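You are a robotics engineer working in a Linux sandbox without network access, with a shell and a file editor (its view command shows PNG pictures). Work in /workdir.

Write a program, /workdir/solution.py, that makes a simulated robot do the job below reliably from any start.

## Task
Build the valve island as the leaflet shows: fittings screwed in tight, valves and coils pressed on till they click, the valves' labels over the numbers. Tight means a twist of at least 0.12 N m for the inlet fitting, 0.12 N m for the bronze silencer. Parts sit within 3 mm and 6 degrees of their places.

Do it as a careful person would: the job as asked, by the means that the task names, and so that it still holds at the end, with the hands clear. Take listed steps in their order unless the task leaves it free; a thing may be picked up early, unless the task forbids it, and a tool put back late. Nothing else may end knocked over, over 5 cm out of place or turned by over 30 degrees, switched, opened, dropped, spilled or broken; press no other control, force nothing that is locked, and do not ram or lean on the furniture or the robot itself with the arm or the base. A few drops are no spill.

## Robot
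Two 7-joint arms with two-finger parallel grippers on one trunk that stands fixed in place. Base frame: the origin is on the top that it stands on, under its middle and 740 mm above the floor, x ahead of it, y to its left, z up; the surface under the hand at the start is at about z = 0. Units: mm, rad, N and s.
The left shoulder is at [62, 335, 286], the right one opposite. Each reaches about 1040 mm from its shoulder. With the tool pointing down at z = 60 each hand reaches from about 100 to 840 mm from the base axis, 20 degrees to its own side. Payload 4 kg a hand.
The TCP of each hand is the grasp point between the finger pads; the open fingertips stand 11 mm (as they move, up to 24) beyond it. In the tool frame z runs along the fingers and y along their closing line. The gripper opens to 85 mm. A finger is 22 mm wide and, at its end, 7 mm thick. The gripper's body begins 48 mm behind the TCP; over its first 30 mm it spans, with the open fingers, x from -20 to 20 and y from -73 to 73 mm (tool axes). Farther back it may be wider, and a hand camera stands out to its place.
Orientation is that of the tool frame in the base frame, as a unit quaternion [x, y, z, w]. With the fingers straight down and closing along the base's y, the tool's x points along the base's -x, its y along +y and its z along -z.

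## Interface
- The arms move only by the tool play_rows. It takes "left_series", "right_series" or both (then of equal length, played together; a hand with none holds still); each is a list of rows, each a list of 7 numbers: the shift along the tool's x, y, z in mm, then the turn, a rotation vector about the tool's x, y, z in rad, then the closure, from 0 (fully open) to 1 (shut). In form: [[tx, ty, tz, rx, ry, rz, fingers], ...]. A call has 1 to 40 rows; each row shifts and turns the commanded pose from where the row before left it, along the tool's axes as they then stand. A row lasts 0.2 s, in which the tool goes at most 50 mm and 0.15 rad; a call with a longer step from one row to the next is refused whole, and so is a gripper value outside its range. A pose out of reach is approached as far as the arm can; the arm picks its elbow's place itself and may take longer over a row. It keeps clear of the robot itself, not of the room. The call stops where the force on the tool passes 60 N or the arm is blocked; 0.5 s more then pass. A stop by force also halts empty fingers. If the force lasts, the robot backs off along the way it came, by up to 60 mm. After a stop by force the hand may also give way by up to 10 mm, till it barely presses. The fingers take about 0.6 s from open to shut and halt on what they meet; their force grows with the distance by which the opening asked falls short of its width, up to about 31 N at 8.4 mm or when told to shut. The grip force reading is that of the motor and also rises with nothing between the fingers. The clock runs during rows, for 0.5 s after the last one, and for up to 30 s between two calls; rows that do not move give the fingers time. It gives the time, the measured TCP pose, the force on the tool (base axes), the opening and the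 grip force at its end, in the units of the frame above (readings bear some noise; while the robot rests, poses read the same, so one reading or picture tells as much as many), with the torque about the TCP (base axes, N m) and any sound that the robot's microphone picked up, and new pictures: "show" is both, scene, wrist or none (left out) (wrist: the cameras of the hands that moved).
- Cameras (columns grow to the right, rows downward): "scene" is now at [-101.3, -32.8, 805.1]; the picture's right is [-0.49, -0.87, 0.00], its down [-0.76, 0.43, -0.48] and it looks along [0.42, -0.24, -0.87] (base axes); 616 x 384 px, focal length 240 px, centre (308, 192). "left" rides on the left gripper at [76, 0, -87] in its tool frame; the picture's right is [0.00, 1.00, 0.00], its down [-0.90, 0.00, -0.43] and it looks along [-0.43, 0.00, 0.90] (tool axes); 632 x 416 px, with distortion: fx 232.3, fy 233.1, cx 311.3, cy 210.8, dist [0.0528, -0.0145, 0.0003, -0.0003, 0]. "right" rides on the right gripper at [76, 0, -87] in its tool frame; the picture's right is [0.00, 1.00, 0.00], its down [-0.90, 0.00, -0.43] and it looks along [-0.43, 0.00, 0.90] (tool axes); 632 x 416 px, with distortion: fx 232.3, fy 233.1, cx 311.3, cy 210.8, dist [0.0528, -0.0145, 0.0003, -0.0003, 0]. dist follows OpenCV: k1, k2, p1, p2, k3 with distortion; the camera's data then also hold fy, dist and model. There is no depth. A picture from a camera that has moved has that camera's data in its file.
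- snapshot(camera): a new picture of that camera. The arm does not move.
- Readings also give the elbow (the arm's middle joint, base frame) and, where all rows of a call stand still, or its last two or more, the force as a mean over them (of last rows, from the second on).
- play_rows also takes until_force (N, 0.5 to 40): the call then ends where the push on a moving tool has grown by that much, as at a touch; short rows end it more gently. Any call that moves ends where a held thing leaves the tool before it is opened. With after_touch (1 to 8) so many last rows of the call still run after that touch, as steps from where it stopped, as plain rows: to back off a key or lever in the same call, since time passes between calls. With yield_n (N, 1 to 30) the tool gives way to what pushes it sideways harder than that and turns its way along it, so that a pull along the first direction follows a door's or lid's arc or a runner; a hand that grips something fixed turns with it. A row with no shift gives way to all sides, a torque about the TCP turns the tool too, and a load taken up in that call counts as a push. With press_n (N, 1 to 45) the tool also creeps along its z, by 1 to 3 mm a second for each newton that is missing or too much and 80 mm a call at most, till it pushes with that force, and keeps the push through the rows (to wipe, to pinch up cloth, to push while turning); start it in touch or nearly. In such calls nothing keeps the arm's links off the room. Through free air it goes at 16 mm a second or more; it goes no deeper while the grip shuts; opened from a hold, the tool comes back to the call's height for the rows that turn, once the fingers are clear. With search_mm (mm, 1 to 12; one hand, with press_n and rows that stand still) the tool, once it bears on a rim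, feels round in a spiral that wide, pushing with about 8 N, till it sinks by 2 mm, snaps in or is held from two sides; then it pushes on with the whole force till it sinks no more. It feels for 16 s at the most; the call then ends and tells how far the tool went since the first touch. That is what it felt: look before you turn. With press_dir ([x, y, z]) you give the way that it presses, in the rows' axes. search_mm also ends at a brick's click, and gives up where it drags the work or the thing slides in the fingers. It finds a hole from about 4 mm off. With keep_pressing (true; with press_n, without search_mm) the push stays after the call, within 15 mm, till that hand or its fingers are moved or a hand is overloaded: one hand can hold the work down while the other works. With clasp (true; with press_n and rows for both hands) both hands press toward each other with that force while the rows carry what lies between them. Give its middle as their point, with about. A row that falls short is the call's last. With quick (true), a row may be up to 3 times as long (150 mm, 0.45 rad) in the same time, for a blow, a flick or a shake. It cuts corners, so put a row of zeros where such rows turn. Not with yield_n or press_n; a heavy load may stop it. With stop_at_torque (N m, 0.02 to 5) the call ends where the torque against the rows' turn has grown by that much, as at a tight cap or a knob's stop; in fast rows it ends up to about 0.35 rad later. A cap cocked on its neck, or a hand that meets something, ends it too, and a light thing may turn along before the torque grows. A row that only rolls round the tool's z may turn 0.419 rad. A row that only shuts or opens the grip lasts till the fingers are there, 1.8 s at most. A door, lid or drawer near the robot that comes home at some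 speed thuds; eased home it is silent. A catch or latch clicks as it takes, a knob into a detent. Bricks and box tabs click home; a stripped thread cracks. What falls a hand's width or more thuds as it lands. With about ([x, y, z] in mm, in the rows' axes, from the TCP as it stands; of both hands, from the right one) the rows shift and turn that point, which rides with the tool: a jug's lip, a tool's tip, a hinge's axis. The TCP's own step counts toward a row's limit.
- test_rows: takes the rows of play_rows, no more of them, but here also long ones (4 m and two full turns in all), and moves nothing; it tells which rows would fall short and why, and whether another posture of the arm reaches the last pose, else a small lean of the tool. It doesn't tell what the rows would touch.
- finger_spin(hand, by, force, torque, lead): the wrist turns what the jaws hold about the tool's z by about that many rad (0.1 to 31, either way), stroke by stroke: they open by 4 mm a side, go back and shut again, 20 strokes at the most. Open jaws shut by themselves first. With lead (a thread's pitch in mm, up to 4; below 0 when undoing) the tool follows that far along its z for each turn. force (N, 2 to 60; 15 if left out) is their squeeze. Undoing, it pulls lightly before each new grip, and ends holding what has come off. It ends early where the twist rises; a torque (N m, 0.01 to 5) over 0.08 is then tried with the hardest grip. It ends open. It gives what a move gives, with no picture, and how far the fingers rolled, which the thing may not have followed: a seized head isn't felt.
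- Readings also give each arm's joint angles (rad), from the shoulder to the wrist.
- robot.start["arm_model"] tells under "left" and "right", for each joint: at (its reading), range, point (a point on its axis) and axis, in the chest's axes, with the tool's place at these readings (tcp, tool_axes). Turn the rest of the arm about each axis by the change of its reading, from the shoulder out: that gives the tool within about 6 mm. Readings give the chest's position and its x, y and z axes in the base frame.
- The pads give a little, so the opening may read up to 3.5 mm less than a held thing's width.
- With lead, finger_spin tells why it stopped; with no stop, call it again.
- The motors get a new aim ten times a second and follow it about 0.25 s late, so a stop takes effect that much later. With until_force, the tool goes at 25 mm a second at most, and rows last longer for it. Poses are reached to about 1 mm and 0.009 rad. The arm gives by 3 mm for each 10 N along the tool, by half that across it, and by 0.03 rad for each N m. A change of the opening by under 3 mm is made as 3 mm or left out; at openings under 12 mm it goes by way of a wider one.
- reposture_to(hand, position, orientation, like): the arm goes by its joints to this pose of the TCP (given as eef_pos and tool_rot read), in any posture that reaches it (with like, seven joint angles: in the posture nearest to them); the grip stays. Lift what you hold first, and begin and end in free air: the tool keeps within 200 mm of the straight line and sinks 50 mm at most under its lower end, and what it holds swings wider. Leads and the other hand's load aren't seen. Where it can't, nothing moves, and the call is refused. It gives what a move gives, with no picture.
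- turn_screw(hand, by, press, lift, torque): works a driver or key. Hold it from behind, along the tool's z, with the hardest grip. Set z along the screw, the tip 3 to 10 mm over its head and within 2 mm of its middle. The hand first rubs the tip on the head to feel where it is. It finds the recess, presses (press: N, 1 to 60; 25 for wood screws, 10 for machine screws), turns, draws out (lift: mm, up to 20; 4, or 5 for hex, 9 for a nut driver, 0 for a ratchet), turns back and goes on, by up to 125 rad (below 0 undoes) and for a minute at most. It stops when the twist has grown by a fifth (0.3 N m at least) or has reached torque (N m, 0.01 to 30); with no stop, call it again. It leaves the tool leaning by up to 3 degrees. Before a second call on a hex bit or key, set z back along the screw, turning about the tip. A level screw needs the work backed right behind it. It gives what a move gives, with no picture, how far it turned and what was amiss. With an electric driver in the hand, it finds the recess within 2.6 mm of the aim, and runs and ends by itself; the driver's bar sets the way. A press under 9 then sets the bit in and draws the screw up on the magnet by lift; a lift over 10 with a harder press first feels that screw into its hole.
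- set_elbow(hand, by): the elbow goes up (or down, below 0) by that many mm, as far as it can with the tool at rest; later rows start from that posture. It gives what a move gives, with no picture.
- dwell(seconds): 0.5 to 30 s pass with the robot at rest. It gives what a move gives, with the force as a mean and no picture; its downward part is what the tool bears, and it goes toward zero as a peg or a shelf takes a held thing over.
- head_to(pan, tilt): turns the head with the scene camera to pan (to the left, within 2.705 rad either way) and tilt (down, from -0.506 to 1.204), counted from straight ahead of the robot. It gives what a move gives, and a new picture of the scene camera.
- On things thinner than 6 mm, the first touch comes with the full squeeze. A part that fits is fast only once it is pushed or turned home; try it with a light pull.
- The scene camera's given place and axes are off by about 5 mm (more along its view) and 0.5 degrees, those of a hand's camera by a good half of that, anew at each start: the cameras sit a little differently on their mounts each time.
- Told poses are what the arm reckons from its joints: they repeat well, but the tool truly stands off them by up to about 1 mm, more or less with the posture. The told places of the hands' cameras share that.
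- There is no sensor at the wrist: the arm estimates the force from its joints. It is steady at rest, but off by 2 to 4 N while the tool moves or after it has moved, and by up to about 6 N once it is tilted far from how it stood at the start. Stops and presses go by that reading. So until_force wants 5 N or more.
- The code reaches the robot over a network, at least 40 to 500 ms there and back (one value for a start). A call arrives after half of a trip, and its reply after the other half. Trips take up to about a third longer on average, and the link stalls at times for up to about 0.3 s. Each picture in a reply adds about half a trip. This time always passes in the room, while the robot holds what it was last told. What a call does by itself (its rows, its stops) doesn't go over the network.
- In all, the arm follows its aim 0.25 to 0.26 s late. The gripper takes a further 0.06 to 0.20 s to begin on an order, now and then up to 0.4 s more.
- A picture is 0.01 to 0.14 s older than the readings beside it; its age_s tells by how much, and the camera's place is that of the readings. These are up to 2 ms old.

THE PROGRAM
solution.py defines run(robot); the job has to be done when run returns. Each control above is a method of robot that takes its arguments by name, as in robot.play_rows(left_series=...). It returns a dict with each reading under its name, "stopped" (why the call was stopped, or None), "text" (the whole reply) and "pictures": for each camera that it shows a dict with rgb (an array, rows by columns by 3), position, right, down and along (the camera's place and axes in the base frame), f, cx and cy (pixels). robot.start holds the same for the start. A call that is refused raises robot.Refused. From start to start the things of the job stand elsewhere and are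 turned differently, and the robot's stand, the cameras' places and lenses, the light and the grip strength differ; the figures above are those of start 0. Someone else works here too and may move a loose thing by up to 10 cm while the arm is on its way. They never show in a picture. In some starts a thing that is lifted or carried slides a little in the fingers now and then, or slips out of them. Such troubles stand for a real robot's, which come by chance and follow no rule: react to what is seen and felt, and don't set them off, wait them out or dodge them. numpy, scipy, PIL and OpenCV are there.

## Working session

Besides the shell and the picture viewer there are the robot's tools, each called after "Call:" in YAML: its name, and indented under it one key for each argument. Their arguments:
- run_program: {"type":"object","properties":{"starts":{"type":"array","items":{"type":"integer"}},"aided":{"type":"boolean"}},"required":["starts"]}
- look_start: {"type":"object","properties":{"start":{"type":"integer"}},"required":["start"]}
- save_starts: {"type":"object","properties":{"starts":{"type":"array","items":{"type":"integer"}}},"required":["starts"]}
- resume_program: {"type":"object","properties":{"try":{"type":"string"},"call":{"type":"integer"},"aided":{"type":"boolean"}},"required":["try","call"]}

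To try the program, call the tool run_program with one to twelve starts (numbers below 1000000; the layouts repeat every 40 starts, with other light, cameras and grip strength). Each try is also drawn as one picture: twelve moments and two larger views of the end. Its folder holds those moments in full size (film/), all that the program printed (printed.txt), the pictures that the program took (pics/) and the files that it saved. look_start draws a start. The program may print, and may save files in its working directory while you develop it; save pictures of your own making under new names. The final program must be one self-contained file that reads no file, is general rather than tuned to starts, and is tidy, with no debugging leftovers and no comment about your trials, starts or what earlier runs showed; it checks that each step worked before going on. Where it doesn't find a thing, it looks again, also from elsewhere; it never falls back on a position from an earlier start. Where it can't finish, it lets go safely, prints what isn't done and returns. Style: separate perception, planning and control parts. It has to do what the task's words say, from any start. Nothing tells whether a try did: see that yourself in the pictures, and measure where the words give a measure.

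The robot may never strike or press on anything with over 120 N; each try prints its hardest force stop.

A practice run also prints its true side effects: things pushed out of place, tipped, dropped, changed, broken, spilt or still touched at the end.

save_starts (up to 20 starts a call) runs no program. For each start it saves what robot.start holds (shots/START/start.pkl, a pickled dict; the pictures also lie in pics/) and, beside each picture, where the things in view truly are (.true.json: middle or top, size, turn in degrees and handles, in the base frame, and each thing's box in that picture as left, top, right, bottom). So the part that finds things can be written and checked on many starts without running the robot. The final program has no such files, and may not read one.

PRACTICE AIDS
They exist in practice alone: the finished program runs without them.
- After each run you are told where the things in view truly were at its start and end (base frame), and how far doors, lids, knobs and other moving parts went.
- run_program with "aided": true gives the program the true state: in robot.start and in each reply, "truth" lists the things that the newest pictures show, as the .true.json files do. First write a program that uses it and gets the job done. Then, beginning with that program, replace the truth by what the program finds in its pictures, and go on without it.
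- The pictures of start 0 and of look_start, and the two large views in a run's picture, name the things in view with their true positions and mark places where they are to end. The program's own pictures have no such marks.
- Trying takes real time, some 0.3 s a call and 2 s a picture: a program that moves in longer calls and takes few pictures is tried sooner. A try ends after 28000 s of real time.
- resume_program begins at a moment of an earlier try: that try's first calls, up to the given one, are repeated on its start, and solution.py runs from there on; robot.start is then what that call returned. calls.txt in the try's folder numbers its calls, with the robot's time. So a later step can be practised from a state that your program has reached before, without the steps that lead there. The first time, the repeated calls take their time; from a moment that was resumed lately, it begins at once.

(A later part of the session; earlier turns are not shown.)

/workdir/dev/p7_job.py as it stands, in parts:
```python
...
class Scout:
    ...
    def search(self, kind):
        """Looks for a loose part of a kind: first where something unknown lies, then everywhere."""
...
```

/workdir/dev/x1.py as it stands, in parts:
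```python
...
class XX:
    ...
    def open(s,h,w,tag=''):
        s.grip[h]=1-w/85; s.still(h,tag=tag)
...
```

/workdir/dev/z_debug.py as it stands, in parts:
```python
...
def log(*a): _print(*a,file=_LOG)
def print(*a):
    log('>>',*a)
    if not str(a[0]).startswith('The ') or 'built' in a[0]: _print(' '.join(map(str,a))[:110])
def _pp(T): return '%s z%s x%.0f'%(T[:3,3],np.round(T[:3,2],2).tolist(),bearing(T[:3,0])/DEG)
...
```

Call:
run_program:
  starts: [57,58,59,60,61,62,63,64,65,67]

```text
start 57: the program ran to its end; ended at 2623 s after 1067 calls; force stops 0; side effects: none; picture: runs/021_start57/film.png
truly, at the start (base frame, mm): red valve middle [392.0, 246.0, 10.0], turned 70.0 degrees; white valve middle [126.0, 219.0, 10.0], turned -68.0 degrees; blue valve middle [373.0, 90.0, 10.0], turned -24.0 degrees; yellow valve middle [353.0, 486.0, 10.0], turned 4.0 degrees; green valve middle [303.0, 378.0, 10.0], turned 166.0 degrees; orange valve middle [401.0, 376.0, 10.0], turned -50.0 degrees; solenoid coil middle [193.0, 137.0, 11.0], turned -72.0 degrees; solenoid coil middle [191.0, -109.0, 11.0], turned 176.0 degrees; solenoid coil middle [646.0, -148.0, 11.0], turned -56.0 degrees; solenoid coil middle [317.0, -194.0, 11.0], turned 102.0 degrees; solenoid coil middle [459.0, -341.0, 11.0], turned 8.0 degrees; solenoid coil middle [100.0, -211.0, 11.0], turned 29.0 degrees; solenoid coil middle [339.0, -80.0, 11.0], turned -124.0 degrees; solenoid coil middle [195.0, 87.0, 11.0], turned 33.0 degrees; solenoid coil middle [173.0, -331.0, 11.0], turned 96.0 degrees; inlet fitting middle [162.0, -35.0, 12.0], turned -68.0 degrees
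truly, at the end (base frame, mm): red valve middle [265.0, 165.0, 54.0], turned -89.0 degrees; white valve middle [265.0, 128.0, 54.0], turned -90.0 degrees; blue valve middle [265.0, 89.0, 54.0], turned -90.0 degrees; yellow valve middle [265.0, 51.0, 54.0], turned -91.0 degrees; green valve middle [265.0, 13.0, 54.0], turned -90.0 degrees; orange valve middle [265.0, -25.0, 54.0], turned -90.0 degrees; solenoid coil middle [238.0, 165.0, 67.0], turned -72.0 degrees; solenoid coil middle [292.0, 89.0, 67.0], turned -130.0 degrees; solenoid coil middle [292.0, 13.0, 67.0], turned -46.0 degrees; solenoid coil middle [238.0, 89.0, 67.0], turned 102.0 degrees; solenoid coil middle [385.0, -15.0, 10.0], turned 0.0 degrees; solenoid coil middle [97.0, -266.0, 11.0], turned -29.0 degrees; solenoid coil middle [292.0, 166.0, 67.0], turned -68.0 degrees; solenoid coil middle [292.0, 128.0, 67.0], turned -25.0 degrees; solenoid coil middle [292.0, 50.0, 67.0], turned 96.0 degrees; inlet fitting middle [265.0, 213.0, 40.0], turned 87.0 degrees
Setback: the inlet fitting is not between the fingers
Setback: the red valve is not where it was
Setback: the red valve did not click
Setback: the red valve did not click
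Setback: the red valve did not click
Setback: the left arm did not reach its posture: stopped (left hand): the held thing left the tool; the comman
Setback: the white valve is not between the fingers
Setback: the white valve is not between the fingers
Setback: the right arm did not reach its posture: stopped (right hand): the held thing left the tool; the comm
Setback: the left hand fell short: stopped in row 4 (left hand): the held thing left the tool; the commanded p
Setback: the left arm did not reach its posture: stopped (left hand): the held thing left the tool; the comman
Setback: the left hand fell short: stopped in row 4 (left hand): the held thing left the tool; the commanded p
Setback: the coil is not where it was
Setback: the coil is not where it was
Setback: the coil is not where it was
Setback: the coil is not where it was
Setback: the coil is not where it was
Setback: the coil is not where it was
Setback: the coil is not where it was
Setback: the coil is not where it was
Setback: the coil is not where it was
Setback: the coil is not where it was
Setback: the coil is not where it was
Setback: the coil is not where it was
Setback: the coil is not where it was
Setback: the coil is not where it was
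Setback: the coil is not where it was
Setback: the coil is not where it was
Setback: the coil is not where it was
Setback: the coil is not where it was
Setback: the coil is not where it was
Setback: the coil is not where it was
Setback: the coil is not where it was
Setback: the coil is not where it was
Gave up: too many setbacks with the rear coil at station 6
Not done: rear coil at station 6, front coil at station 6

start 58: the program ran to its end; ended at 2500 s after 1022 calls; force stops 0; side effects: none; picture: runs/021_start58/film.png
truly, at the start (base frame, mm): red valve middle [82.0, 217.0, 10.0], turned -37.0 degrees; white valve middle [215.0, 482.0, 10.0], turned 11.0 degrees; blue valve middle [372.0, 65.0, 10.0], turned -66.0 degrees; yellow valve middle [181.0, 302.0, 10.0], turned -136.0 degrees; green valve middle [441.0, 248.0, 10.0], turned -114.0 degrees; orange valve middle [412.0, 364.0, 10.0], turned 116.0 degrees; solenoid coil middle [209.0, -363.0, 11.0], turned 177.0 degrees; solenoid coil middle [139.0, -93.0, 11.0], turned 9.0 degrees; solenoid coil middle [298.0, -356.0, 11.0], turned 139.0 degrees; solenoid coil middle [357.0, -123.0, 11.0], turned 5.0 degrees; solenoid coil middle [124.0, -236.0, 11.0], turned 179.0 degrees; solenoid coil middle [589.0, -216.0, 11.0], turned 16.0 degrees; solenoid coil middle [123.0, 50.0, 11.0], turned -73.0 degrees; solenoid coil middle [142.0, -47.0, 11.0], turned -80.0 degrees; solenoid coil middle [438.0, 2.0, 11.0], turned 4.0 degrees; inlet fitting middle [378.0, -21.0, 12.0], turned 56.0 degrees
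truly, at the end (base frame, mm): red valve middle [265.0, 165.0, 54.0], turned -90.0 degrees; white valve middle [265.0, 128.0, 55.0], turned -90.0 degrees; blue valve middle [265.0, 89.0, 54.0], turned -89.0 degrees; yellow valve middle [265.0, 51.0, 54.0], turned -90.0 degrees; green valve middle [265.0, 13.0, 54.0], turned -89.0 degrees; orange valve middle [265.0, -25.0, 54.0], turned -89.0 degrees; solenoid coil middle [209.0, -363.0, 11.0], turned 177.0 degrees; solenoid coil middle [148.0, 185.0, 11.0], turned -50.0 degrees; solenoid coil middle [456.0, 296.0, 11.0], turned 106.0 degrees; solenoid coil middle [415.0, 83.0, 11.0], turned 6.0 degrees; solenoid coil middle [356.0, 325.0, 11.0], turned 180.0 degrees; solenoid coil middle [455.0, 205.0, 11.0], turned 105.0 degrees; solenoid coil middle [386.0, 243.0, 11.0], turned -132.0 degrees; solenoid coil middle [292.0, 165.0, 67.0], turned -148.0 degrees; solenoid coil middle [388.0, 165.0, 11.0], turned 35.0 degrees; inlet fitting middle [265.0, 213.0, 40.0], turned 136.0 degrees
Setback: the inlet fitting is not where it was
Setback: the inlet fitting is not where it was
Setback: the inlet fitting is not where it was
Setback: the inlet fitting is not where it was
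Setback: the red valve wants another grasp
Setback: the red valve is not where it was
Setback: the red valve did not click
Setback: the red valve did not click
Setback: the red valve did not click
Setback: the fingers met something by the yellow valve
Setback: the yellow valve is not where it was
Setback: the orange valve is not where it was
Setback: the coil does not sit as it was put
Setback: the coil is not where it was
Setback: the coil did not go in
Setback: the coil did not go in
Setback: the coil is not where it was
Setback: the coil did not go in
Setback: the coil did not go in
Setback: the coil did not go in
Setback: the coil did not go in
Setback: the coil did not go in
Setback: the coil did not go in
Setback: the coil did not go in
Setback: the coil did not go in
Setback: the coil did not go in
Setback: the coil did not go in
Setback: the coil did not go in
Setback: the coil did not go in
Gave up: too many setbacks with the rear coil at station 1
Not done: rear coil at station 1, front coil at station 1, rear coil at station 2, rear coil at station 3, fro

start 59: the program ran to its end; ended at 1337 s after 652 calls; force stops 0; side effects: none; picture: runs/021_start59/film.png
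truly, at the start (base frame, mm): red valve middle [420.0, 262.0, 10.0], turned -81.0 degrees; white valve middle [290.0, 554.0, 10.0], turned -95.0 degrees; blue valve middle [148.0, 399.0, 10.0], turned 135.0 degrees; yellow valve middle [160.0, 156.0, 10.0], turned -89.0 degrees; green valve middle [66.0, 173.0, 10.0], turned 159.0 degrees; solenoid coil middle [130.0, -185.0, 11.0], turned 147.0 degrees; solenoid coil middle [393.0, 138.0, 11.0], turned 75.0 degrees; solenoid coil middle [340.0, 126.0, 11.0], turned 60.0 degrees; solenoid coil middle [412.0, 185.0, 11.0], turned 66.0 degrees; solenoid coil middle [356.0, -99.0, 11.0], turned 93.0 degrees; solenoid coil middle [340.0, -40.0, 11.0], turned 129.0 degrees; solenoid coil middle [435.0, 34.0, 11.0], turned -128.0 degrees; solenoid coil middle [286.0, -178.0, 11.0], turned -122.0 degrees; solenoid coil middle [318.0, -133.0, 11.0], turned 87.0 degrees; inlet fitting middle [280.0, -309.0, 12.0], turned -134.0 degrees; bronze silencer middle [259.0, -98.0, 11.0], turned -152.0 degrees
truly, at the end (base frame, mm): red valve middle [265.0, 265.0, 54.0], turned -90.0 degrees; white valve middle [265.0, 227.0, 54.0], turned -89.0 degrees; blue valve middle [265.0, 189.0, 54.0], turned -91.0 degrees; yellow valve middle [265.0, 152.0, 54.0], turned -90.0 degrees; green valve middle [538.0, 174.0, 24.0], turned -175.0 degrees; solenoid coil middle [130.0, -185.0, 11.0], turned 147.0 degrees; solenoid coil middle [393.0, 138.0, 11.0], turned 75.0 degrees; solenoid coil middle [340.0, 126.0, 11.0], turned 60.0 degrees; solenoid coil middle [412.0, 185.0, 11.0], turned 66.0 degrees; solenoid coil middle [356.0, -99.0, 11.0], turned 93.0 degrees; solenoid coil middle [340.0, -40.0, 11.0], turned 129.0 degrees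; solenoid coil middle [435.0, 34.0, 11.0], turned -128.0 degrees; solenoid coil middle [286.0, -178.0, 11.0], turned -122.0 degrees; solenoid coil middle [318.0, -133.0, 11.0], turned 87.0 degrees; inlet fitting middle [265.0, 313.0, 40.0], turned -116.0 degrees; bronze silencer middle [290.0, 27.0, 44.0], turned 152.0 degrees
Setback: the blue valve wants another grasp
Setback: no way was found for the right arm
Setback: no way was found for the right arm
Setback: no way was found for the right arm
Setback: no way was found for the right arm
Setback: no way was found for the right arm
Setback: no way was found for the right arm
Setback: no way was found for the right arm
Setback: no way was found for the right arm
Setback: no way was found for the right arm
Setback: no way was found for the right arm
Setback: no way was found for the right arm
Setback: no way was found for the right arm
Setback: no way was found for the right arm
Setback: no way was found for the right arm
Setback: no way was found for the right arm
Setback: no way was found for the right arm
Setback: no way was found for the right arm
Setback: no way was found for the right arm
Setback: no way was found for the right arm
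Setback: no way was found for the right arm
Setback: no way was found for the right arm
Setback: no way was found for the right arm
Setback: no way was found for the right arm
Gave up: too many setbacks with the green valve at station 5
Not done: green valve at station 5, orange valve at station 6, rear coil at station 1, front coil at station 1

start 60: the program ran to its end; ended at 2207 s after 836 calls; force stops 0; side effects: none; picture: runs/021_start60/film.png
truly, at the start (base frame, mm): red valve middle [411.0, 206.0, 10.0], turned 173.0 degrees; blue valve middle [385.0, 325.0, 10.0], turned 159.0 degrees; yellow valve middle [267.0, 444.0, 10.0], turned -89.0 degrees; green valve middle [92.0, 186.0, 10.0], turned -119.0 degrees; orange valve middle [395.0, 565.0, 10.0], turned 126.0 degrees; solenoid coil middle [328.0, 10.0, 11.0], turned -41.0 degrees; solenoid coil middle [486.0, -206.0, 11.0], turned 172.0 degrees; solenoid coil middle [197.0, 194.0, 11.0], turned -116.0 degrees; solenoid coil middle [374.0, -109.0, 11.0], turned -116.0 degrees; solenoid coil middle [401.0, -238.0, 11.0], turned -72.0 degrees; solenoid coil middle [95.0, -100.0, 11.0], turned 34.0 degrees; solenoid coil middle [338.0, 54.0, 11.0], turned 0.0 degrees; solenoid coil middle [337.0, 221.0, 11.0], turned 96.0 degrees; inlet fitting middle [135.0, -217.0, 12.0], turned -79.0 degrees; bronze silencer middle [304.0, -85.0, 11.0], turned 78.0 degrees; bronze silencer middle [387.0, 10.0, 11.0], turned -76.0 degrees
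truly, at the end (base frame, mm): red valve middle [265.0, 265.0, 54.0], turned -90.0 degrees; white valve middle [265.0, 227.0, 54.0], turned -90.0 degrees; blue valve middle [265.0, 189.0, 54.0], turned -91.0 degrees; yellow valve middle [265.0, 153.0, 55.0], turned -89.0 degrees; green valve middle [265.0, 113.0, 54.0], turned -91.0 degrees; orange valve middle [265.0, 75.0, 54.0], turned -91.0 degrees; solenoid coil middle [292.0, 189.0, 67.0], turned -75.0 degrees; solenoid coil middle [238.0, 189.0, 67.0], turned 89.0 degrees; solenoid coil middle [292.0, 75.0, 67.0], turned -122.0 degrees; solenoid coil middle [292.0, 227.0, 67.0], turned -171.0 degrees; solenoid coil middle [293.0, 154.0, 68.0], turned -124.0 degrees; solenoid coil middle [292.0, 113.0, 67.0], turned -12.0 degrees; solenoid coil middle [238.0, 75.0, 67.0], turned 25.0 degrees; solenoid coil middle [292.0, 265.0, 67.0], turned 0.0 degrees; solenoid coil middle [238.0, 265.0, 67.0], turned 71.0 degrees; inlet fitting middle [265.0, 313.0, 40.0], turned -102.0 degrees
Setback: no way was found for the right arm
Setback: the red valve is not where it was
Setback: the right hand fell short: stopped in row 3 (right hand): the held thing left the tool; the commanded
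Setback: the right arm did not reach its posture: stopped (right hand): the held thing left the tool; the comm
Setback: the blue valve did not click
Setback: the right arm did not reach its posture: stopped (right hand): the held thing left the tool; the comm
Setback: the right hand fell short: stopped in row 4 (right hand): the held thing left the tool; the commanded
Setback: the coil is not between the fingers
The valve island is built.

start 61: the program ran to its end; ended at 1368 s after 543 calls; force stops 0; side effects: none; picture: runs/021_start61/film.png
truly, at the start (base frame, mm): red valve middle [491.0, 290.0, 10.0], turned 142.0 degrees; white valve middle [59.0, 113.0, 10.0], turned 11.0 degrees; blue valve middle [75.0, -155.0, 10.0], turned 8.0 degrees; yellow valve middle [221.0, 302.0, 10.0], turned 158.0 degrees; green valve middle [131.0, -6.0, 10.0], turned -55.0 degrees; orange valve middle [309.0, 148.0, 10.0], turned 76.0 degrees; solenoid coil middle [323.0, 43.0, 11.0], turned 100.0 degrees; solenoid coil middle [157.0, -173.0, 11.0], turned 167.0 degrees; solenoid coil middle [48.0, -251.0, 11.0], turned -17.0 degrees; solenoid coil middle [398.0, -140.0, 11.0], turned -10.0 degrees; solenoid coil middle [224.0, -351.0, 11.0], turned -4.0 degrees; solenoid coil middle [368.0, -517.0, 11.0], turned 45.0 degrees; solenoid coil middle [340.0, -241.0, 11.0], turned 101.0 degrees; solenoid coil middle [317.0, -19.0, 11.0], turned 121.0 degrees; solenoid coil middle [400.0, -233.0, 11.0], turned -24.0 degrees; inlet fitting middle [168.0, -305.0, 12.0], turned 52.0 degrees
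truly, at the end (base frame, mm): red valve middle [215.0, 16.0, 54.0], turned -91.0 degrees; white valve middle [215.0, -23.0, 54.0], turned -89.0 degrees; blue valve middle [215.0, -61.0, 54.0], turned -90.0 degrees; yellow valve middle [215.0, -99.0, 54.0], turned -90.0 degrees; green valve middle [131.0, -6.0, 10.0], turned -55.0 degrees; orange valve middle [309.0, 148.0, 10.0], turned 76.0 degrees; solenoid coil middle [323.0, 43.0, 11.0], turned 100.0 degrees; solenoid coil middle [157.0, -173.0, 11.0], turned 167.0 degrees; solenoid coil middle [48.0, -251.0, 11.0], turned -17.0 degrees; solenoid coil middle [398.0, -140.0, 11.0], turned -10.0 degrees; solenoid coil middle [224.0, -351.0, 11.0], turned -4.0 degrees; solenoid coil middle [368.0, -517.0, 11.0], turned 45.0 degrees; solenoid coil middle [340.0, -241.0, 11.0], turned 101.0 degrees; solenoid coil middle [317.0, -19.0, 11.0], turned 121.0 degrees; solenoid coil middle [400.0, -233.0, 11.0], turned -24.0 degrees; inlet fitting middle [215.0, 63.0, 40.0], turned 33.0 degrees
Setback: the inlet fitting is not where it was
Setback: the white valve did not click
Setback: the white valve did not click
Setback: the white valve does not sit as it was put
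Setback: the white valve did not click
Setback: the blue valve did not click
Setback: the green valve wants another grasp
Setback: no green valve can be brought to its seat
Setback: no green valve can be brought to its seat
Setback: no green valve can be brought to its seat
Setback: no green valve can be brought to its seat
Setback: no green valve can be brought to its seat
Setback: no green valve can be brought to its seat
Setback: no green valve can be brought to its seat
Setback: no green valve can be brought to its seat
Setback: no green valve can be brought to its seat
Setback: no green valve can be brought to its seat
Setback: no green valve can be brought to its seat
Setback: no green valve can be brought to its seat
Setback: no green valve can be brought to its seat
Setback: no green valve can be brought to its seat
Setback: no green valve can be brought to its seat
Setback: no green valve can be brought to its seat
Setback: no green valve can be brought to its seat
Setback: no green valve can be brought to its seat
Setback: no green valve can be brought to its seat
Setback: no green valve can be brought to its seat
Setback: no green valve can be brought to its seat
Setback: no green valve can be brought to its seat
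Setback: no green valve can be brought to its seat
Gave up: too many setbacks with the green valve at station 5
Not done: green valve at station 5, orange valve at station 6, rear coil at station 1, front coil at station 1

start 62: the program ran to its end; ended at 2198 s after 901 calls; force stops 1, the hardest at 60 N; side effects: none; picture: runs/021_start62/film.png
truly, at the start (base frame, mm): red valve middle [212.0, 235.0, 10.0], turned 20.0 degrees; white valve middle [-3.0, 223.0, 10.0], turned 106.0 degrees; blue valve middle [371.0, 101.0, 10.0], turned 163.0 degrees; yellow valve middle [314.0, -136.0, 10.0], turned 95.0 degrees; green valve middle [303.0, 74.0, 10.0], turned -82.0 degrees; orange valve middle [346.0, 232.0, 10.0], turned 48.0 degrees; solenoid coil middle [339.0, -30.0, 11.0], turned -154.0 degrees; solenoid coil middle [373.0, -102.0, 11.0], turned -168.0 degrees; solenoid coil middle [289.0, -229.0, 11.0], turned -83.0 degrees; solenoid coil middle [43.0, -181.0, 11.0], turned 14.0 degrees; solenoid coil middle [417.0, -447.0, 11.0], turned -53.0 degrees; solenoid coil middle [302.0, -302.0, 11.0], turned -58.0 degrees; solenoid coil middle [373.0, 17.0, 11.0], turned -148.0 degrees; solenoid coil middle [329.0, -230.0, 11.0], turned -74.0 degrees; solenoid coil middle [467.0, -324.0, 11.0], turned 91.0 degrees; inlet fitting middle [215.0, -252.0, 12.0], turned 130.0 degrees
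truly, at the end (base frame, mm): red valve middle [215.0, 65.0, 54.0], turned -90.0 degrees; white valve middle [215.0, 27.0, 54.0], turned -90.0 degrees; blue valve middle [215.0, -11.0, 54.0], turned -90.0 degrees; yellow valve middle [215.0, -49.0, 54.0], turned -90.0 degrees; green valve middle [215.0, -87.0, 54.0], turned -91.0 degrees; orange valve middle [215.0, -125.0, 54.0], turned -89.0 degrees; solenoid coil middle [188.0, 65.0, 67.0], turned -153.0 degrees; solenoid coil middle [242.0, -11.0, 67.0], turned 166.0 degrees; solenoid coil middle [242.0, 65.0, 67.0], turned -108.0 degrees; solenoid coil middle [242.0, -49.0, 67.0], turned 43.0 degrees; solenoid coil middle [188.0, -125.0, 67.0], turned -114.0 degrees; solenoid coil middle [242.0, -88.0, 67.0], turned -28.0 degrees; solenoid coil middle [242.0, 27.0, 67.0], turned -154.0 degrees; solenoid coil middle [188.0, -11.0, 67.0], turned 179.0 degrees; solenoid coil middle [242.0, -124.0, 67.0], turned 16.0 degrees; inlet fitting middle [215.0, 113.0, 40.0], turned 121.0 degrees
Setback: the left arm did not reach its posture: stopped (left hand): the held thing left the tool; the comman
Setback: the left arm did not reach its posture: stopped (left hand): the held thing left the tool; the comman
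Setback: the red valve did not click
Setback: the blue valve did not click
Setback: the blue valve did not click
Setback: the right arm did not reach its posture: stopped (right hand): the held thing left the tool; the comm
Setback: the blue valve did not click
Setback: the left arm did not reach its posture: stopped (left hand): the held thing left the tool; the comman
Setback: the yellow valve wants another grasp
Setback: the green valve is not where it was
Setback: the green valve did not click
Setback: the left hand fell short: stopped in row 4 (left hand): the held thing left the tool; the commanded p
Setback: the left hand fell short: stopped in row 4 (left hand): the held thing left the tool; the commanded p
The valve island is built.

start 63: the program ran to its end; ended at 1735 s after 740 calls; force stops 0; side effects: none; picture: runs/021_start63/film.png
truly, at the start (base frame, mm): red valve middle [387.0, 134.0, 10.0], turned 119.0 degrees; white valve middle [161.0, 432.0, 10.0], turned 26.0 degrees; blue valve middle [138.0, 77.0, 10.0], turned 148.0 degrees; yellow valve middle [550.0, 261.0, 10.0], turned 64.0 degrees; green valve middle [299.0, 410.0, 10.0], turned -26.0 degrees; orange valve middle [167.0, 182.0, 10.0], turned 134.0 degrees; solenoid coil middle [110.0, -45.0, 11.0], turned -78.0 degrees; solenoid coil middle [395.0, 42.0, 11.0], turned 42.0 degrees; solenoid coil middle [325.0, -66.0, 11.0], turned -71.0 degrees; solenoid coil middle [273.0, -471.0, 11.0], turned -25.0 degrees; solenoid coil middle [186.0, -149.0, 11.0], turned -120.0 degrees; solenoid coil middle [357.0, -328.0, 11.0], turned -5.0 degrees; solenoid coil middle [482.0, -260.0, 11.0], turned 144.0 degrees; solenoid coil middle [338.0, -285.0, 11.0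], turned -94.0 degrees; solenoid coil middle [444.0, -416.0, 11.0], turned 14.0 degrees; inlet fitting middle [375.0, -18.0, 12.0], turned 85.0 degrees
truly, at the end (base frame, mm): red valve middle [265.0, 115.0, 54.0], turned -90.0 degrees; white valve middle [265.0, 77.0, 54.0], turned -91.0 degrees; blue valve middle [265.0, 39.0, 54.0], turned -91.0 degrees; yellow valve middle [265.0, 1.0, 54.0], turned -89.0 degrees; green valve middle [265.0, -37.0, 54.0], turned -89.0 degrees; orange valve middle [265.0, -75.0, 54.0], turned -90.0 degrees; solenoid coil middle [292.0, 77.0, 67.0], turned -168.0 degrees; solenoid coil middle [238.0, 115.0, 67.0], turned 68.0 degrees; solenoid coil middle [292.0, 115.0, 67.0], turned -72.0 degrees; solenoid coil middle [238.0, -75.0, 67.0], turned 88.0 degrees; solenoid coil middle [292.0, 39.0, 67.0], turned -90.0 degrees; solenoid coil middle [292.0, -36.0, 67.0], turned 85.0 degrees; solenoid coil middle [292.0, 2.0, 67.0], turned -159.0 degrees; solenoid coil middle [238.0, 39.0, 67.0], turned -93.0 degrees; solenoid coil middle [292.0, -75.0, 67.0], turned 133.0 degrees; inlet fitting middle [265.0, 163.0, 40.0], turned 149.0 degrees
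Setback: the red valve did not click
Setback: the blue valve did not click
Setback: the blue valve did not click
The valve island is built.

start 64: the program ran to its end; ended at 358 s after 127 calls; force stops 0; side effects: none; picture: runs/021_start64/film.png
truly, at the start (base frame, mm): red valve middle [218.0, 458.0, 10.0], turned -154.0 degrees; white valve middle [250.0, 341.0, 10.0], turned 118.0 degrees; blue valve middle [184.0, 187.0, 10.0], turned 150.0 degrees; yellow valve middle [79.0, 86.0, 10.0], turned -62.0 degrees; green valve middle [359.0, 434.0, 10.0], turned -109.0 degrees; orange valve middle [436.0, 35.0, 10.0], turned 174.0 degrees; solenoid coil middle [239.0, -401.0, 11.0], turned 106.0 degrees; solenoid coil middle [259.0, -230.0, 11.0], turned 74.0 degrees; solenoid coil middle [185.0, 21.0, 11.0], turned -103.0 degrees; solenoid coil middle [342.0, -320.0, 11.0], turned -149.0 degrees; solenoid coil middle [440.0, -65.0, 11.0], turned -23.0 degrees; solenoid coil middle [602.0, -228.0, 11.0], turned 15.0 degrees; solenoid coil middle [124.0, -260.0, 11.0], turned -111.0 degrees; solenoid coil middle [330.0, 35.0, 11.0], turned 138.0 degrees; solenoid coil middle [322.0, -209.0, 11.0], turned -17.0 degrees; inlet fitting middle [523.0, -214.0, 12.0], turned 146.0 degrees
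truly, at the end (base frame, mm): red valve middle [218.0, 458.0, 10.0], turned -154.0 degrees; white valve middle [250.0, 341.0, 10.0], turned 118.0 degrees; blue valve middle [184.0, 187.0, 10.0], turned 150.0 degrees; yellow valve middle [79.0, 86.0, 10.0], turned -62.0 degrees; green valve middle [359.0, 434.0, 10.0], turned -109.0 degrees; orange valve middle [436.0, 35.0, 10.0], turned 174.0 degrees; solenoid coil middle [239.0, -401.0, 11.0], turned 106.0 degrees; solenoid coil middle [259.0, -230.0, 11.0], turned 74.0 degrees; solenoid coil middle [185.0, 21.0, 11.0], turned -103.0 degrees; solenoid coil middle [342.0, -320.0, 11.0], turned -149.0 degrees; solenoid coil middle [440.0, -65.0, 11.0], turned -23.0 degrees; solenoid coil middle [602.0, -228.0, 11.0], turned 15.0 degrees; solenoid coil middle [124.0, -260.0, 11.0], turned -111.0 degrees; solenoid coil middle [330.0, 35.0, 11.0], turned 138.0 degrees; solenoid coil middle [322.0, -209.0, 11.0], turned -17.0 degrees; inlet fitting middle [265.0, 213.0, 40.0], turned 69.0 degrees
Setback: the inlet fitting is not where it was
Setback: the silencer wants another grasp
Setback: no place was found for the silencer
Setback: no place was found for the silencer
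Setback: no place was found for the silencer
Setback: no place was found for the silencer
Setback: no place was found for the silencer
Setback: no place was found for the silencer
Setback: no place was found for the silencer
Setback: no place was found for the silencer
Setback: no place was found for the silencer
Setback: no place was found for the silencer
Setback: no place was found for the silencer
Setback: no place was found for the silencer
Setback: no place was found for the silencer
Setback: no place was found for the silencer
Setback: no place was found for the silencer
Setback: no place was found for the silencer
Setback: no place was found for the silencer
Setback: no place was found for the silencer
Setback: no place was found for the silencer
Setback: no place was found for the silencer
Setback: no place was found for the silencer
Setback: no place was found for the silencer
Setback: no place was found for the silencer
Gave up: too many setbacks with the silencer 1
Not done: silencer 1, silencer 2, red valve at station 1, white valve at station 2, blue valve at station 3, y

start 65: the program ran to its end; ended at 2097 s after 901 calls; force stops 0; side effects: none; picture: runs/021_start65/film.png
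truly, at the start (base frame, mm): red valve middle [114.0, -5.0, 10.0], turned -85.0 degrees; white valve middle [310.0, 216.0, 10.0], turned 98.0 degrees; blue valve middle [156.0, 306.0, 10.0], turned 157.0 degrees; yellow valve middle [307.0, 89.0, 10.0], turned -172.0 degrees; green valve middle [72.0, 144.0, 10.0], turned 125.0 degrees; orange valve middle [395.0, -69.0, 10.0], turned 97.0 degrees; solenoid coil middle [322.0, -143.0, 11.0], turned 18.0 degrees; solenoid coil middle [139.0, -338.0, 11.0], turned -97.0 degrees; solenoid coil middle [241.0, -398.0, 11.0], turned -61.0 degrees; solenoid coil middle [191.0, -88.0, 11.0], turned 178.0 degrees; solenoid coil middle [376.0, -152.0, 11.0], turned 90.0 degrees; solenoid coil middle [234.0, -553.0, 11.0], turned 15.0 degrees; solenoid coil middle [112.0, -174.0, 11.0], turned 45.0 degrees; solenoid coil middle [436.0, -221.0, 11.0], turned 154.0 degrees; inlet fitting middle [149.0, -271.0, 12.0], turned -95.0 degrees; bronze silencer middle [334.0, -245.0, 11.0], turned -57.0 degrees
truly, at the end (base frame, mm): red valve middle [265.0, -35.0, 54.0], turned -90.0 degrees; white valve middle [265.0, -73.0, 54.0], turned -89.0 degrees; blue valve middle [265.0, -111.0, 54.0], turned -89.0 degrees; yellow valve middle [265.0, -149.0, 54.0], turned -90.0 degrees; green valve middle [265.0, -188.0, 54.0], turned -90.0 degrees; orange valve middle [265.0, -225.0, 54.0], turned -90.0 degrees; solenoid coil middle [292.0, -35.0, 67.0], turned 19.0 degrees; solenoid coil middle [292.0, -149.0, 67.0], turned -40.0 degrees; solenoid coil middle [292.0, -188.0, 67.0], turned -60.0 degrees; solenoid coil middle [238.0, -35.0, 67.0], turned 180.0 degrees; solenoid coil middle [292.0, -72.0, 67.0], turned 56.0 degrees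; solenoid coil middle [292.0, -225.0, 67.0], turned -84.0 degrees; solenoid coil middle [238.0, -225.0, 67.0], turned -146.0 degrees; solenoid coil middle [292.0, -111.0, 67.0], turned 46.0 degrees; solenoid coil middle [238.0, -111.0, 67.0], turned -174.0 degrees; inlet fitting middle [265.0, 13.0, 40.0], turned -23.0 degrees
Setback: the inlet fitting wants another grasp
Setback: the inlet fitting is not between the fingers
Setback: the silencer wants another grasp
Setback: the right hand fell short: stopped in row 5 (right hand): the held thing left the tool; the commanded
Setback: the blue valve wants another grasp
Setback: the blue valve did not click
Setback: the right hand fell short: stopped in row 4 (right hand): the held thing left the tool; the commanded
Setback: the left arm did not reach its posture: stopped (left hand): the held thing left the tool; the comman
Setback: no place was found to look from
Setback: no place was found to look from
Setback: the right hand fell short: stopped in row 4 (right hand): the held thing left the tool; the commanded
The valve island is built.

start 67: the program ran to its end; ended at 260 s after 176 calls; force stops 1, the hardest at 60 N; side effects: none; picture: runs/021_start67/film.png
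truly, at the start (base frame, mm): red valve middle [386.0, 29.0, 10.0], turned 0.0 degrees; white valve middle [201.0, 204.0, 10.0], turned 117.0 degrees; blue valve middle [164.0, -52.0, 10.0], turned -124.0 degrees; yellow valve middle [160.0, 341.0, 10.0], turned 115.0 degrees; green valve middle [457.0, 259.0, 10.0], turned 25.0 degrees; orange valve middle [61.0, 168.0, 10.0], turned -106.0 degrees; solenoid coil middle [215.0, -443.0, 11.0], turned 102.0 degrees; solenoid coil middle [305.0, -391.0, 11.0], turned -28.0 degrees; solenoid coil middle [409.0, -154.0, 11.0], turned -15.0 degrees; solenoid coil middle [104.0, -186.0, 11.0], turned 120.0 degrees; solenoid coil middle [183.0, -375.0, 11.0], turned -132.0 degrees; solenoid coil middle [359.0, -334.0, 11.0], turned 133.0 degrees; solenoid coil middle [431.0, -73.0, 11.0], turned -4.0 degrees; solenoid coil middle [211.0, -212.0, 11.0], turned -106.0 degrees; solenoid coil middle [338.0, -229.0, 11.0], turned 69.0 degrees; inlet fitting middle [259.0, -293.0, 12.0], turned -90.0 degrees
truly, at the end (base frame, mm): red valve middle [386.0, 29.0, 10.0], turned 0.0 degrees; white valve middle [201.0, 204.0, 10.0], turned 117.0 degrees; blue valve middle [164.0, -52.0, 10.0], turned -124.0 degrees; yellow valve middle [160.0, 341.0, 10.0], turned 115.0 degrees; green valve middle [457.0, 259.0, 10.0], turned 25.0 degrees; orange valve middle [61.0, 168.0, 10.0], turned -106.0 degrees; solenoid coil middle [215.0, -443.0, 11.0], turned 102.0 degrees; solenoid coil middle [305.0, -391.0, 11.0], turned -28.0 degrees; solenoid coil middle [637.0, -293.0, 11.0], turned -76.0 degrees; solenoid coil middle [104.0, -186.0, 11.0], turned 120.0 degrees; solenoid coil middle [183.0, -375.0, 11.0], turned -132.0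 degrees; solenoid coil middle [359.0, -334.0, 11.0], turned 133.0 degrees; solenoid coil middle [431.0, -73.0, 11.0], turned -4.0 degrees; solenoid coil middle [211.0, -212.0, 11.0], turned -106.0 degrees; solenoid coil middle [147.0, 68.0, 11.0], turned 68.0 degrees; inlet fitting middle [423.0, -211.0, 18.0], turned 95.0 degrees
Setback: the inlet fitting is not where it was
Setback: the inlet fitting does not sit as it was put
Setback: the right hand fell short: stopped in row 6 (right hand): the force on the tool passed its limit at 6
Setback: no inlet fitting can be brought to its seat
Setback: no inlet fitting can be brought to its seat
Setback: no inlet fitting can be brought to its seat
Setback: no inlet fitting can be brought to its seat
Setback: no inlet fitting can be brought to its seat
Setback: no inlet fitting can be brought to its seat
Setback: no inlet fitting can be brought to its seat
Setback: no inlet fitting can be brought to its seat
Setback: no inlet fitting can be brought to its seat
Setback: no inlet fitting can be brought to its seat
Setback: no inlet fitting can be brought to its seat
Setback: no inlet fitting can be brought to its seat
Setback: no inlet fitting can be brought to its seat
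Setback: no inlet fitting can be brought to its seat
Setback: no inlet fitting can be brought to its seat
Setback: no inlet fitting can be brought to its seat
Setback: no inlet fitting can be brought to its seat
Setback: no inlet fitting can be brought to its seat
Setback: no inlet fitting can be brought to its seat
Gave up: too many setbacks with the inlet fitting
Not done: inlet fitting, silencer 1, silencer 2, red valve at station 1, white valve at station 2, blue valve
```

```bash
cd /workdir; sed -i "s/if not str(a\[0\]).startswith('The ') or 'built' in a\[0\]: _print/if str(a[0]).startswith(('Gave','The valve island')): _print/" dev/z_debug.py; cat > tmp/press.py <<'E'
import re,sys,glob
for f in sorted(glob.glob('runs/%s*/log.txt'%sys.argv[1])):
    L=open(f).read().split('\n')
    for i,l in enumerate(L):
        if l.startswith('PUT') and 'valve at' in l:
            m=re.search(r'\[(.*?)\].*tool \[(.*?)\] z\[(.*?)\] x(\S+)',l); tool=[float(x) for x in m[2].split()]; o=''
            ih=[x for x in L[i-4:i] if 'in hand' in x]; po=[x for x in L[i-3:i] if 'place off' in x]
            for x in L[i+3:i+14]:
                if x.startswith(('>>','TAKE')): o+=' '+('OK' if 'fitted' in x else x[12:60]); break
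                mm=re.search(r'play (.) \[(.*?)\] w (\S+)',x)
                if mm and ('until' in x or 'press_n' in x):
                    p=[float(v) for v in mm[2].split()]; d='%.1f,%.1f,%.1f'%tuple(a-b for a,b in zip(p,tool))
                    if 'until' in x: o=mm[1]+' T '+d
                    else: o+=' '+('S' if 'search' in x else 'P')+' '+d+('!' if 'snap' in x else '')
            print(f[5:].split('/')[0][9:],l[4:7],'z%s x%s'%(m[3].split(',')[0],m[4]),re.sub(r'\s+',' ',ih[-1][12:].split('paint')[0]) if ih else '',o)
E
python3 tmp/press.py 021
```

```text
57 red z-0.26 x0 [-0.3 0. -1.2] [0. 0. 0.]  l T 1.0,-0.2,7.2 S 1.2,0.4,6.9 S 0.2,-0.8,6.8 the red valve did not click
57 red z-0.26 x0 [ 0. -0. 0.1] [0. 0. 0.]  l T 0.5,-0.1,7.1 S 0.8,0.1,6.6 S 0.4,0.1,7.0 the red valve did not click
57 red z0.0 x0 [-0.1 0. -0.2] [0. 0. 0.]  l T 0.0,-0.1,5.7 S -0.1,0.0,5.5 S -0.7,0.9,6.2 the red valve did not click
57 red z-0.0 x0 [-0. -0. -0.1] [0. 0. 0.]  l T -0.5,0.0,7.0 S -0.1,-0.2,3.6 P 0.6,-0.3,-5.0! P 0.5,-0.3,-5.0 OK
57 whi z0.0 x0 [0.1 0. 0.5] [0. 0. 0.]  r T -0.7,0.8,5.4 S -0.3,0.5,-0.4! OK
57 blu z0.0 x-180 [-0.2 0. -0.7] [0. 0. 0.]  r T -0.2,0.5,6.4 S -0.4,0.8,0.6! OK
57 yel z0.0 x-0 [0.2 0. 0.8] [0. 0. 0.]  l T -0.3,-0.4,5.4 S -1.5,-0.6,3.5 P -0.7,-0.6,-4.4! P -0.7,-0.6,-4.4 OK
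57 gre z-0.0 x-180 [-0. 0. -0.2] [0. 0. 0.]  r T 0.2,1.1,6.1 S 0.5,0.7,-0.1! OK
57 ora z-0.0 x-180 [-0. 0. -0.1] [0. 0. 0.]  r T -0.1,1.0,6.1 S -0.5,1.5,5.0 S -0.5,0.6,-0.1! OK
58 red z0.26 x-180 [0.1 0. 0.5] [0. 0. 0.]  r T 1.0,0.2,6.0 S 1.2,1.9,4.6 S 1.2,2.8,3.8 the red valve did not click
58 red z0.26 x-180 [-0.3 -0. -1.2] [0. 0. 0.]  r T 0.9,0.1,6.9 S 0.7,2.1,5.1 S 1.7,4.4,4.4 the red valve did not click
58 red z-0.0 x-180 [-0.3 0. -1.2] [0. 0. 0.]  r T -0.1,0.8,6.7 S 0.2,1.6,5.0 S 0.1,4.8,4.1 the red valve did not click
58 red z0.0 x-180 [-0.1 0. -0.4] [0. 0. 0.]  r T 0.2,0.3,6.9 S 0.4,2.5,0.8! OK
58 whi z-0.26 x0 [-0.1 0. -0.2] [0. 0. 0.]  l T 0.3,-0.3,6.1 S 0.6,2.5,1.6! OK
58 blu z-0.26 x0 [-0.1 0. -0.4] [0. 0. 0.]  l T -0.5,0.2,5.2 S -0.6,0.7,4.5 S 0.3,1.0,-7.1! OK
58 yel z-0.26 x-0 [-0.2 0. -0.9] [0. 0. 0.]  r T 0.5,-0.1,8.0 S -2.3,1.3,0.6! OK
58 gre z-0.0 x0 [0. 0. 0.1] [0. 0. 0.]  r T -1.9,0.1,6.4 S -3.2,1.1,0.4! OK
58 ora z-0.0 x0 [0. 0. 0.] [0. 0. 0.]  r T -1.0,-0.6,6.1 S -1.2,1.7,-0.6! OK
59 red z0.0 x-0 [-0.1 0. -0.2] [0. 0. 0.]  r T -0.2,0.5,5.4 S -0.3,1.0,0.1! OK
59 whi z-0.26 x0 [-0.1 0. -0.3] [0. 0. 0.]  l T 0.2,-0.1,6.2 S 0.0,1.4,3.7 P 0.3,1.4,-0.1! P 0.3,1.5,0.0 OK
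59 blu z-0.26 x-180 [-0.4 0. -1.4] [0. 0. 0.]  l T 0.5,-0.1,7.5 S 0.5,0.9,6.8 S 0.5,-0.4,1.5! OK
59 yel z0.0 x-0 [0. 0. 0.1] [0. 0. 0.]  r T 0.0,0.4,5.8 S 0.2,1.5,3.7 P 0.4,1.5,0.0! P 0.4,1.5,0.1 OK
60 red z-0.26 x-0 [-0. 0. -0.1] [0. 0. 0.]  r T -0.9,0.7,5.8 S -1.0,0.9,-0.2! OK
60 whi z-0.26 x0 [-0.1 0. -0.2] [0. 0. 0.]  l T 1.1,-0.2,6.9 S 1.0,0.3,-0.1! OK
60 blu z-0.0 x-180 [0. 0. 0.1] [0. 0. 0.]  r T 0.7,0.2,5.7 S 1.0,0.8,4.8 S 0.9,0.8,5.3 the blue valve did not click
60 blu z0.0 x-180 [-0. -0. -0.] [0. 0. 0.]  r T 0.6,0.6,5.2 S 0.3,0.4,-0.5! OK
60 yel z-0.26 x0 [0. 0. 0.] [0. 0. 0.]  l T 0.3,-0.2,5.9 S -0.1,2.0,1.1! OK
60 gre z-0.26 x0 [-0.1 0. -0.4] [0. 0. 0.]  l T 0.2,-0.4,7.1 S 0.3,0.7,4.1 S 0.1,-0.8,-10.9! OK
60 ora z0.0 x-0 [0. 0. 0.] [0. 0. 0.]  l T -0.3,-0.3,6.7 S -0.5,-1.1,4.6 S -0.5,-0.3,-9.0! OK
61 red z0.0 x180 [0.1 0. 0.5] [0. 0. 0.]  l T 0.5,-0.3,5.7 S 0.9,1.4,0.5! OK
61 whi z0.0 x-0 [1.3 0. 4.9] [0. 0. 0.]  l T -0.2,0.2,2.2 P -0.2,0.0,2.1 P -0.2,0.1,2.1 P 0.2,-0.7,-0.9 P 0.3,-0.7,-0.8 the white valve did not click
61 whi z0.0 x-0 [-0.2 -0. -0.6] [0. 0. 0.]  l T -0.3,0.1,-0.3 P -0.3,0.1,-0.4 P -0.5,-0.1,-0.6 P -2.4,-1.0,-3.8 P -2.3,-0.8,-4.0 the white valve did not click
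61 whi z-0.26 x-0 [-0.2 0. -0.9] [0. 0. 0.]  l T 0.6,-0.3,6.4 S 0.5,1.1,4.1 S -0.5,-3.0,5.1 the white valve did not click
61 whi z-0.26 x-0 [-0.1 0. -0.5] [0. 0. 0.]  l T 0.2,-0.6,7.0 S 1.2,-0.4,0.7! OK
61 blu z-0.0 x-0 [0.1 0. 0.5] [0. 0. 0.]  l T -1.3,-0.7,6.2 S -2.0,-0.3,4.1 S -1.9,0.3,2.8 the blue valve did not click
61 blu z-0.0 x-0 [-0. -0. -0.] [0. 0. 0.]  l T -1.1,-0.4,6.0 S -1.3,0.0,-0.9! OK
61 yel z0.0 x180 [0.2 0. 0.7] [0. 0. 0.]  r T 0.6,0.4,3.8 P 0.3,0.5,-0.9! P 0.2,0.5,-0.9 OK
62 red z0.26 x-0 [-0.4 0. -1.3] [0. 0. 0.]  r T -0.3,0.5,6.8 S -0.4,1.3,4.3 S -1.6,-1.5,3.9 the red valve did not click
62 red z0.26 x-0 [-0.1 0. -0.3] [0. 0. 0.]  r T -0.9,0.8,6.7 S -1.3,1.3,0.8! OK
62 whi z0.0 x-0 [0. 0. 0.] [0. 0. 0.]  r T -0.4,0.2,5.6 S -0.5,1.5,-0.6! OK
62 blu z0.18 x-0 [1.9 0. 4.3] [ 0. -10.3 0. ]  r T 0.0,0.3,6.9 S -4.4,1.4,-0.9 P -3.9,1.4,-9.0 P -3.9,1.4,-9.0 the blue valve did not click
62 blu z-0.0 x-0 [-1.9 -0. -0.9] [ 0. 10.4 -0. ]  r T 0.2,-0.1,-2.0 P 0.0,0.4,-5.0 P 0.2,0.2,-5.0 P 0.1,0.2,-5.1 P 0.1,-0.4,-5.2 the blue valve did not click
62 blu z0.0 x-180 [-0.2 0. -0.6] [0. 0. 0.]  l T -0.4,-0.5,6.4 S -0.5,1.4,6.1 S 0.0,2.8,6.3 the blue valve did not click
62 blu z0.0 x-180 [-0. 0. -0.1] [0. 0. 0.]  l T -0.4,-0.4,6.2 S -0.4,0.1,0.7! OK
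62 yel z0.0 x-180 [0.6 0. 2.1] [0. 0. 0.]  r T 0.5,0.2,5.4 S 0.8,-0.2,5.3 S 0.4,0.4,-4.8! OK
62 gre z-0.26 x-0 [-0.2 0. -0.6] [0. 0. 0.]  r T 0.1,0.3,6.2 S -0.2,0.5,5.8 S -0.7,-1.0,6.1 the green valve did not click
62 gre z-0.26 x-0 [-0.1 -0. -0.2] [0. 0. 0.]  r T 0.2,0.2,6.5 S 0.3,0.1,5.9 S 1.0,-2.0,-6.4! OK
62 ora z0.0 x-0 [-0. 0. -0.1] [0. 0. 0.]  l T -0.2,-0.5,6.0 S -1.4,0.8,4.6 S -1.0,0.1,-8.5! OK
63 red z0.0 x-0 [-0.3 0. -0.9] [0. 0. 0.]  r T 0.6,0.6,6.8 S 0.3,0.6,4.6 S 0.7,0.2,4.6 the red valve did not click
63 red z0.0 x-0 [0.1 0. 0.2] [0. 0. 0.]  r T 0.8,0.8,6.4 S 0.6,1.2,0.6! OK
63 whi z0.0 x0 [0. 0. 0.1] [0. 0. 0.]  l T 0.3,-0.3,5.8 S 0.6,0.8,-0.5! OK
63 blu z0.0 x-0 [0. 0. 0.1] [0. 0. 0.]  r T -0.5,0.9,6.4 S -0.1,0.3,5.3 S -1.0,0.5,5.6 the blue valve did not click
63 blu z0.0 x-0 [ 0. -0. 0.] [0. 0. 0.]  r T 0.3,0.4,5.5 S -0.6,1.8,4.1 S -0.5,1.1,3.5 the blue valve did not click
63 blu z0.26 x-0 [0.1 0. 0.3] [0. 0. 0.]  r T -0.4,0.5,5.3 S -0.2,-0.1,-0.4! OK
63 yel z0.0 x-0 [0. 0. 0.2] [0. 0. 0.]  l T 0.0,-0.3,5.7 S -0.2,1.6,-0.2! OK
63 gre z0.0 x180 [0.1 0. 0.4] [0. 0. 0.]  l T 0.1,-0.2,5.3 S -0.3,0.6,1.4 P -0.1,0.1,-0.8! P -0.2,0.1,-0.8 OK
63 ora z-0.0 x180 [0.2 0. 0.8] [0. 0. 0.]  r T 0.7,0.3,3.8 P 0.6,0.2,-1.1! P 0.6,0.3,-1.1 OK
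65 red z0.19 x-0 [2.1 0. 4.6] [ 0. -10.9 0. ]  l T -0.6,-0.2,6.8 S -4.6,1.2,0.7 P -2.2,0.6,-7.0! P -2.2,0.6,-7.0 OK
65 whi z-0.0 x-0 [0.1 0. 0.3] [0. 0. 0.]  r T 0.4,0.4,5.1 S 0.7,0.3,-0.3! OK
65 blu z-0.26 x-0 [-0.1 0. -0.5] [0. 0. 0.]  r T -0.5,0.4,6.2 S -1.0,1.1,5.4 S -1.4,0.3,5.7 the blue valve did not click
65 blu z-0.26 x-0 [-0.1 -0. -0.4] [0. 0. 0.]  r T -0.7,0.0,6.4 S -0.8,0.0,0.4! OK
65 yel z-0.26 x-0 [-0. 0. -0.1] [0. 0. 0.]  r T 0.1,0.0,5.8 S 0.1,-0.2,-0.2! OK
65 gre z0.0 x-0 [0. 0. 0.] [0. 0. 0.]  l T 0.5,-0.3,5.5 S 0.6,-0.3,-0.2! OK
65 ora z-0.0 x0 [0.1 0. 0.2] [0. 0. 0.]  l T 0.5,-0.4,9.2 S 1.4,0.1,1.8! OK
```

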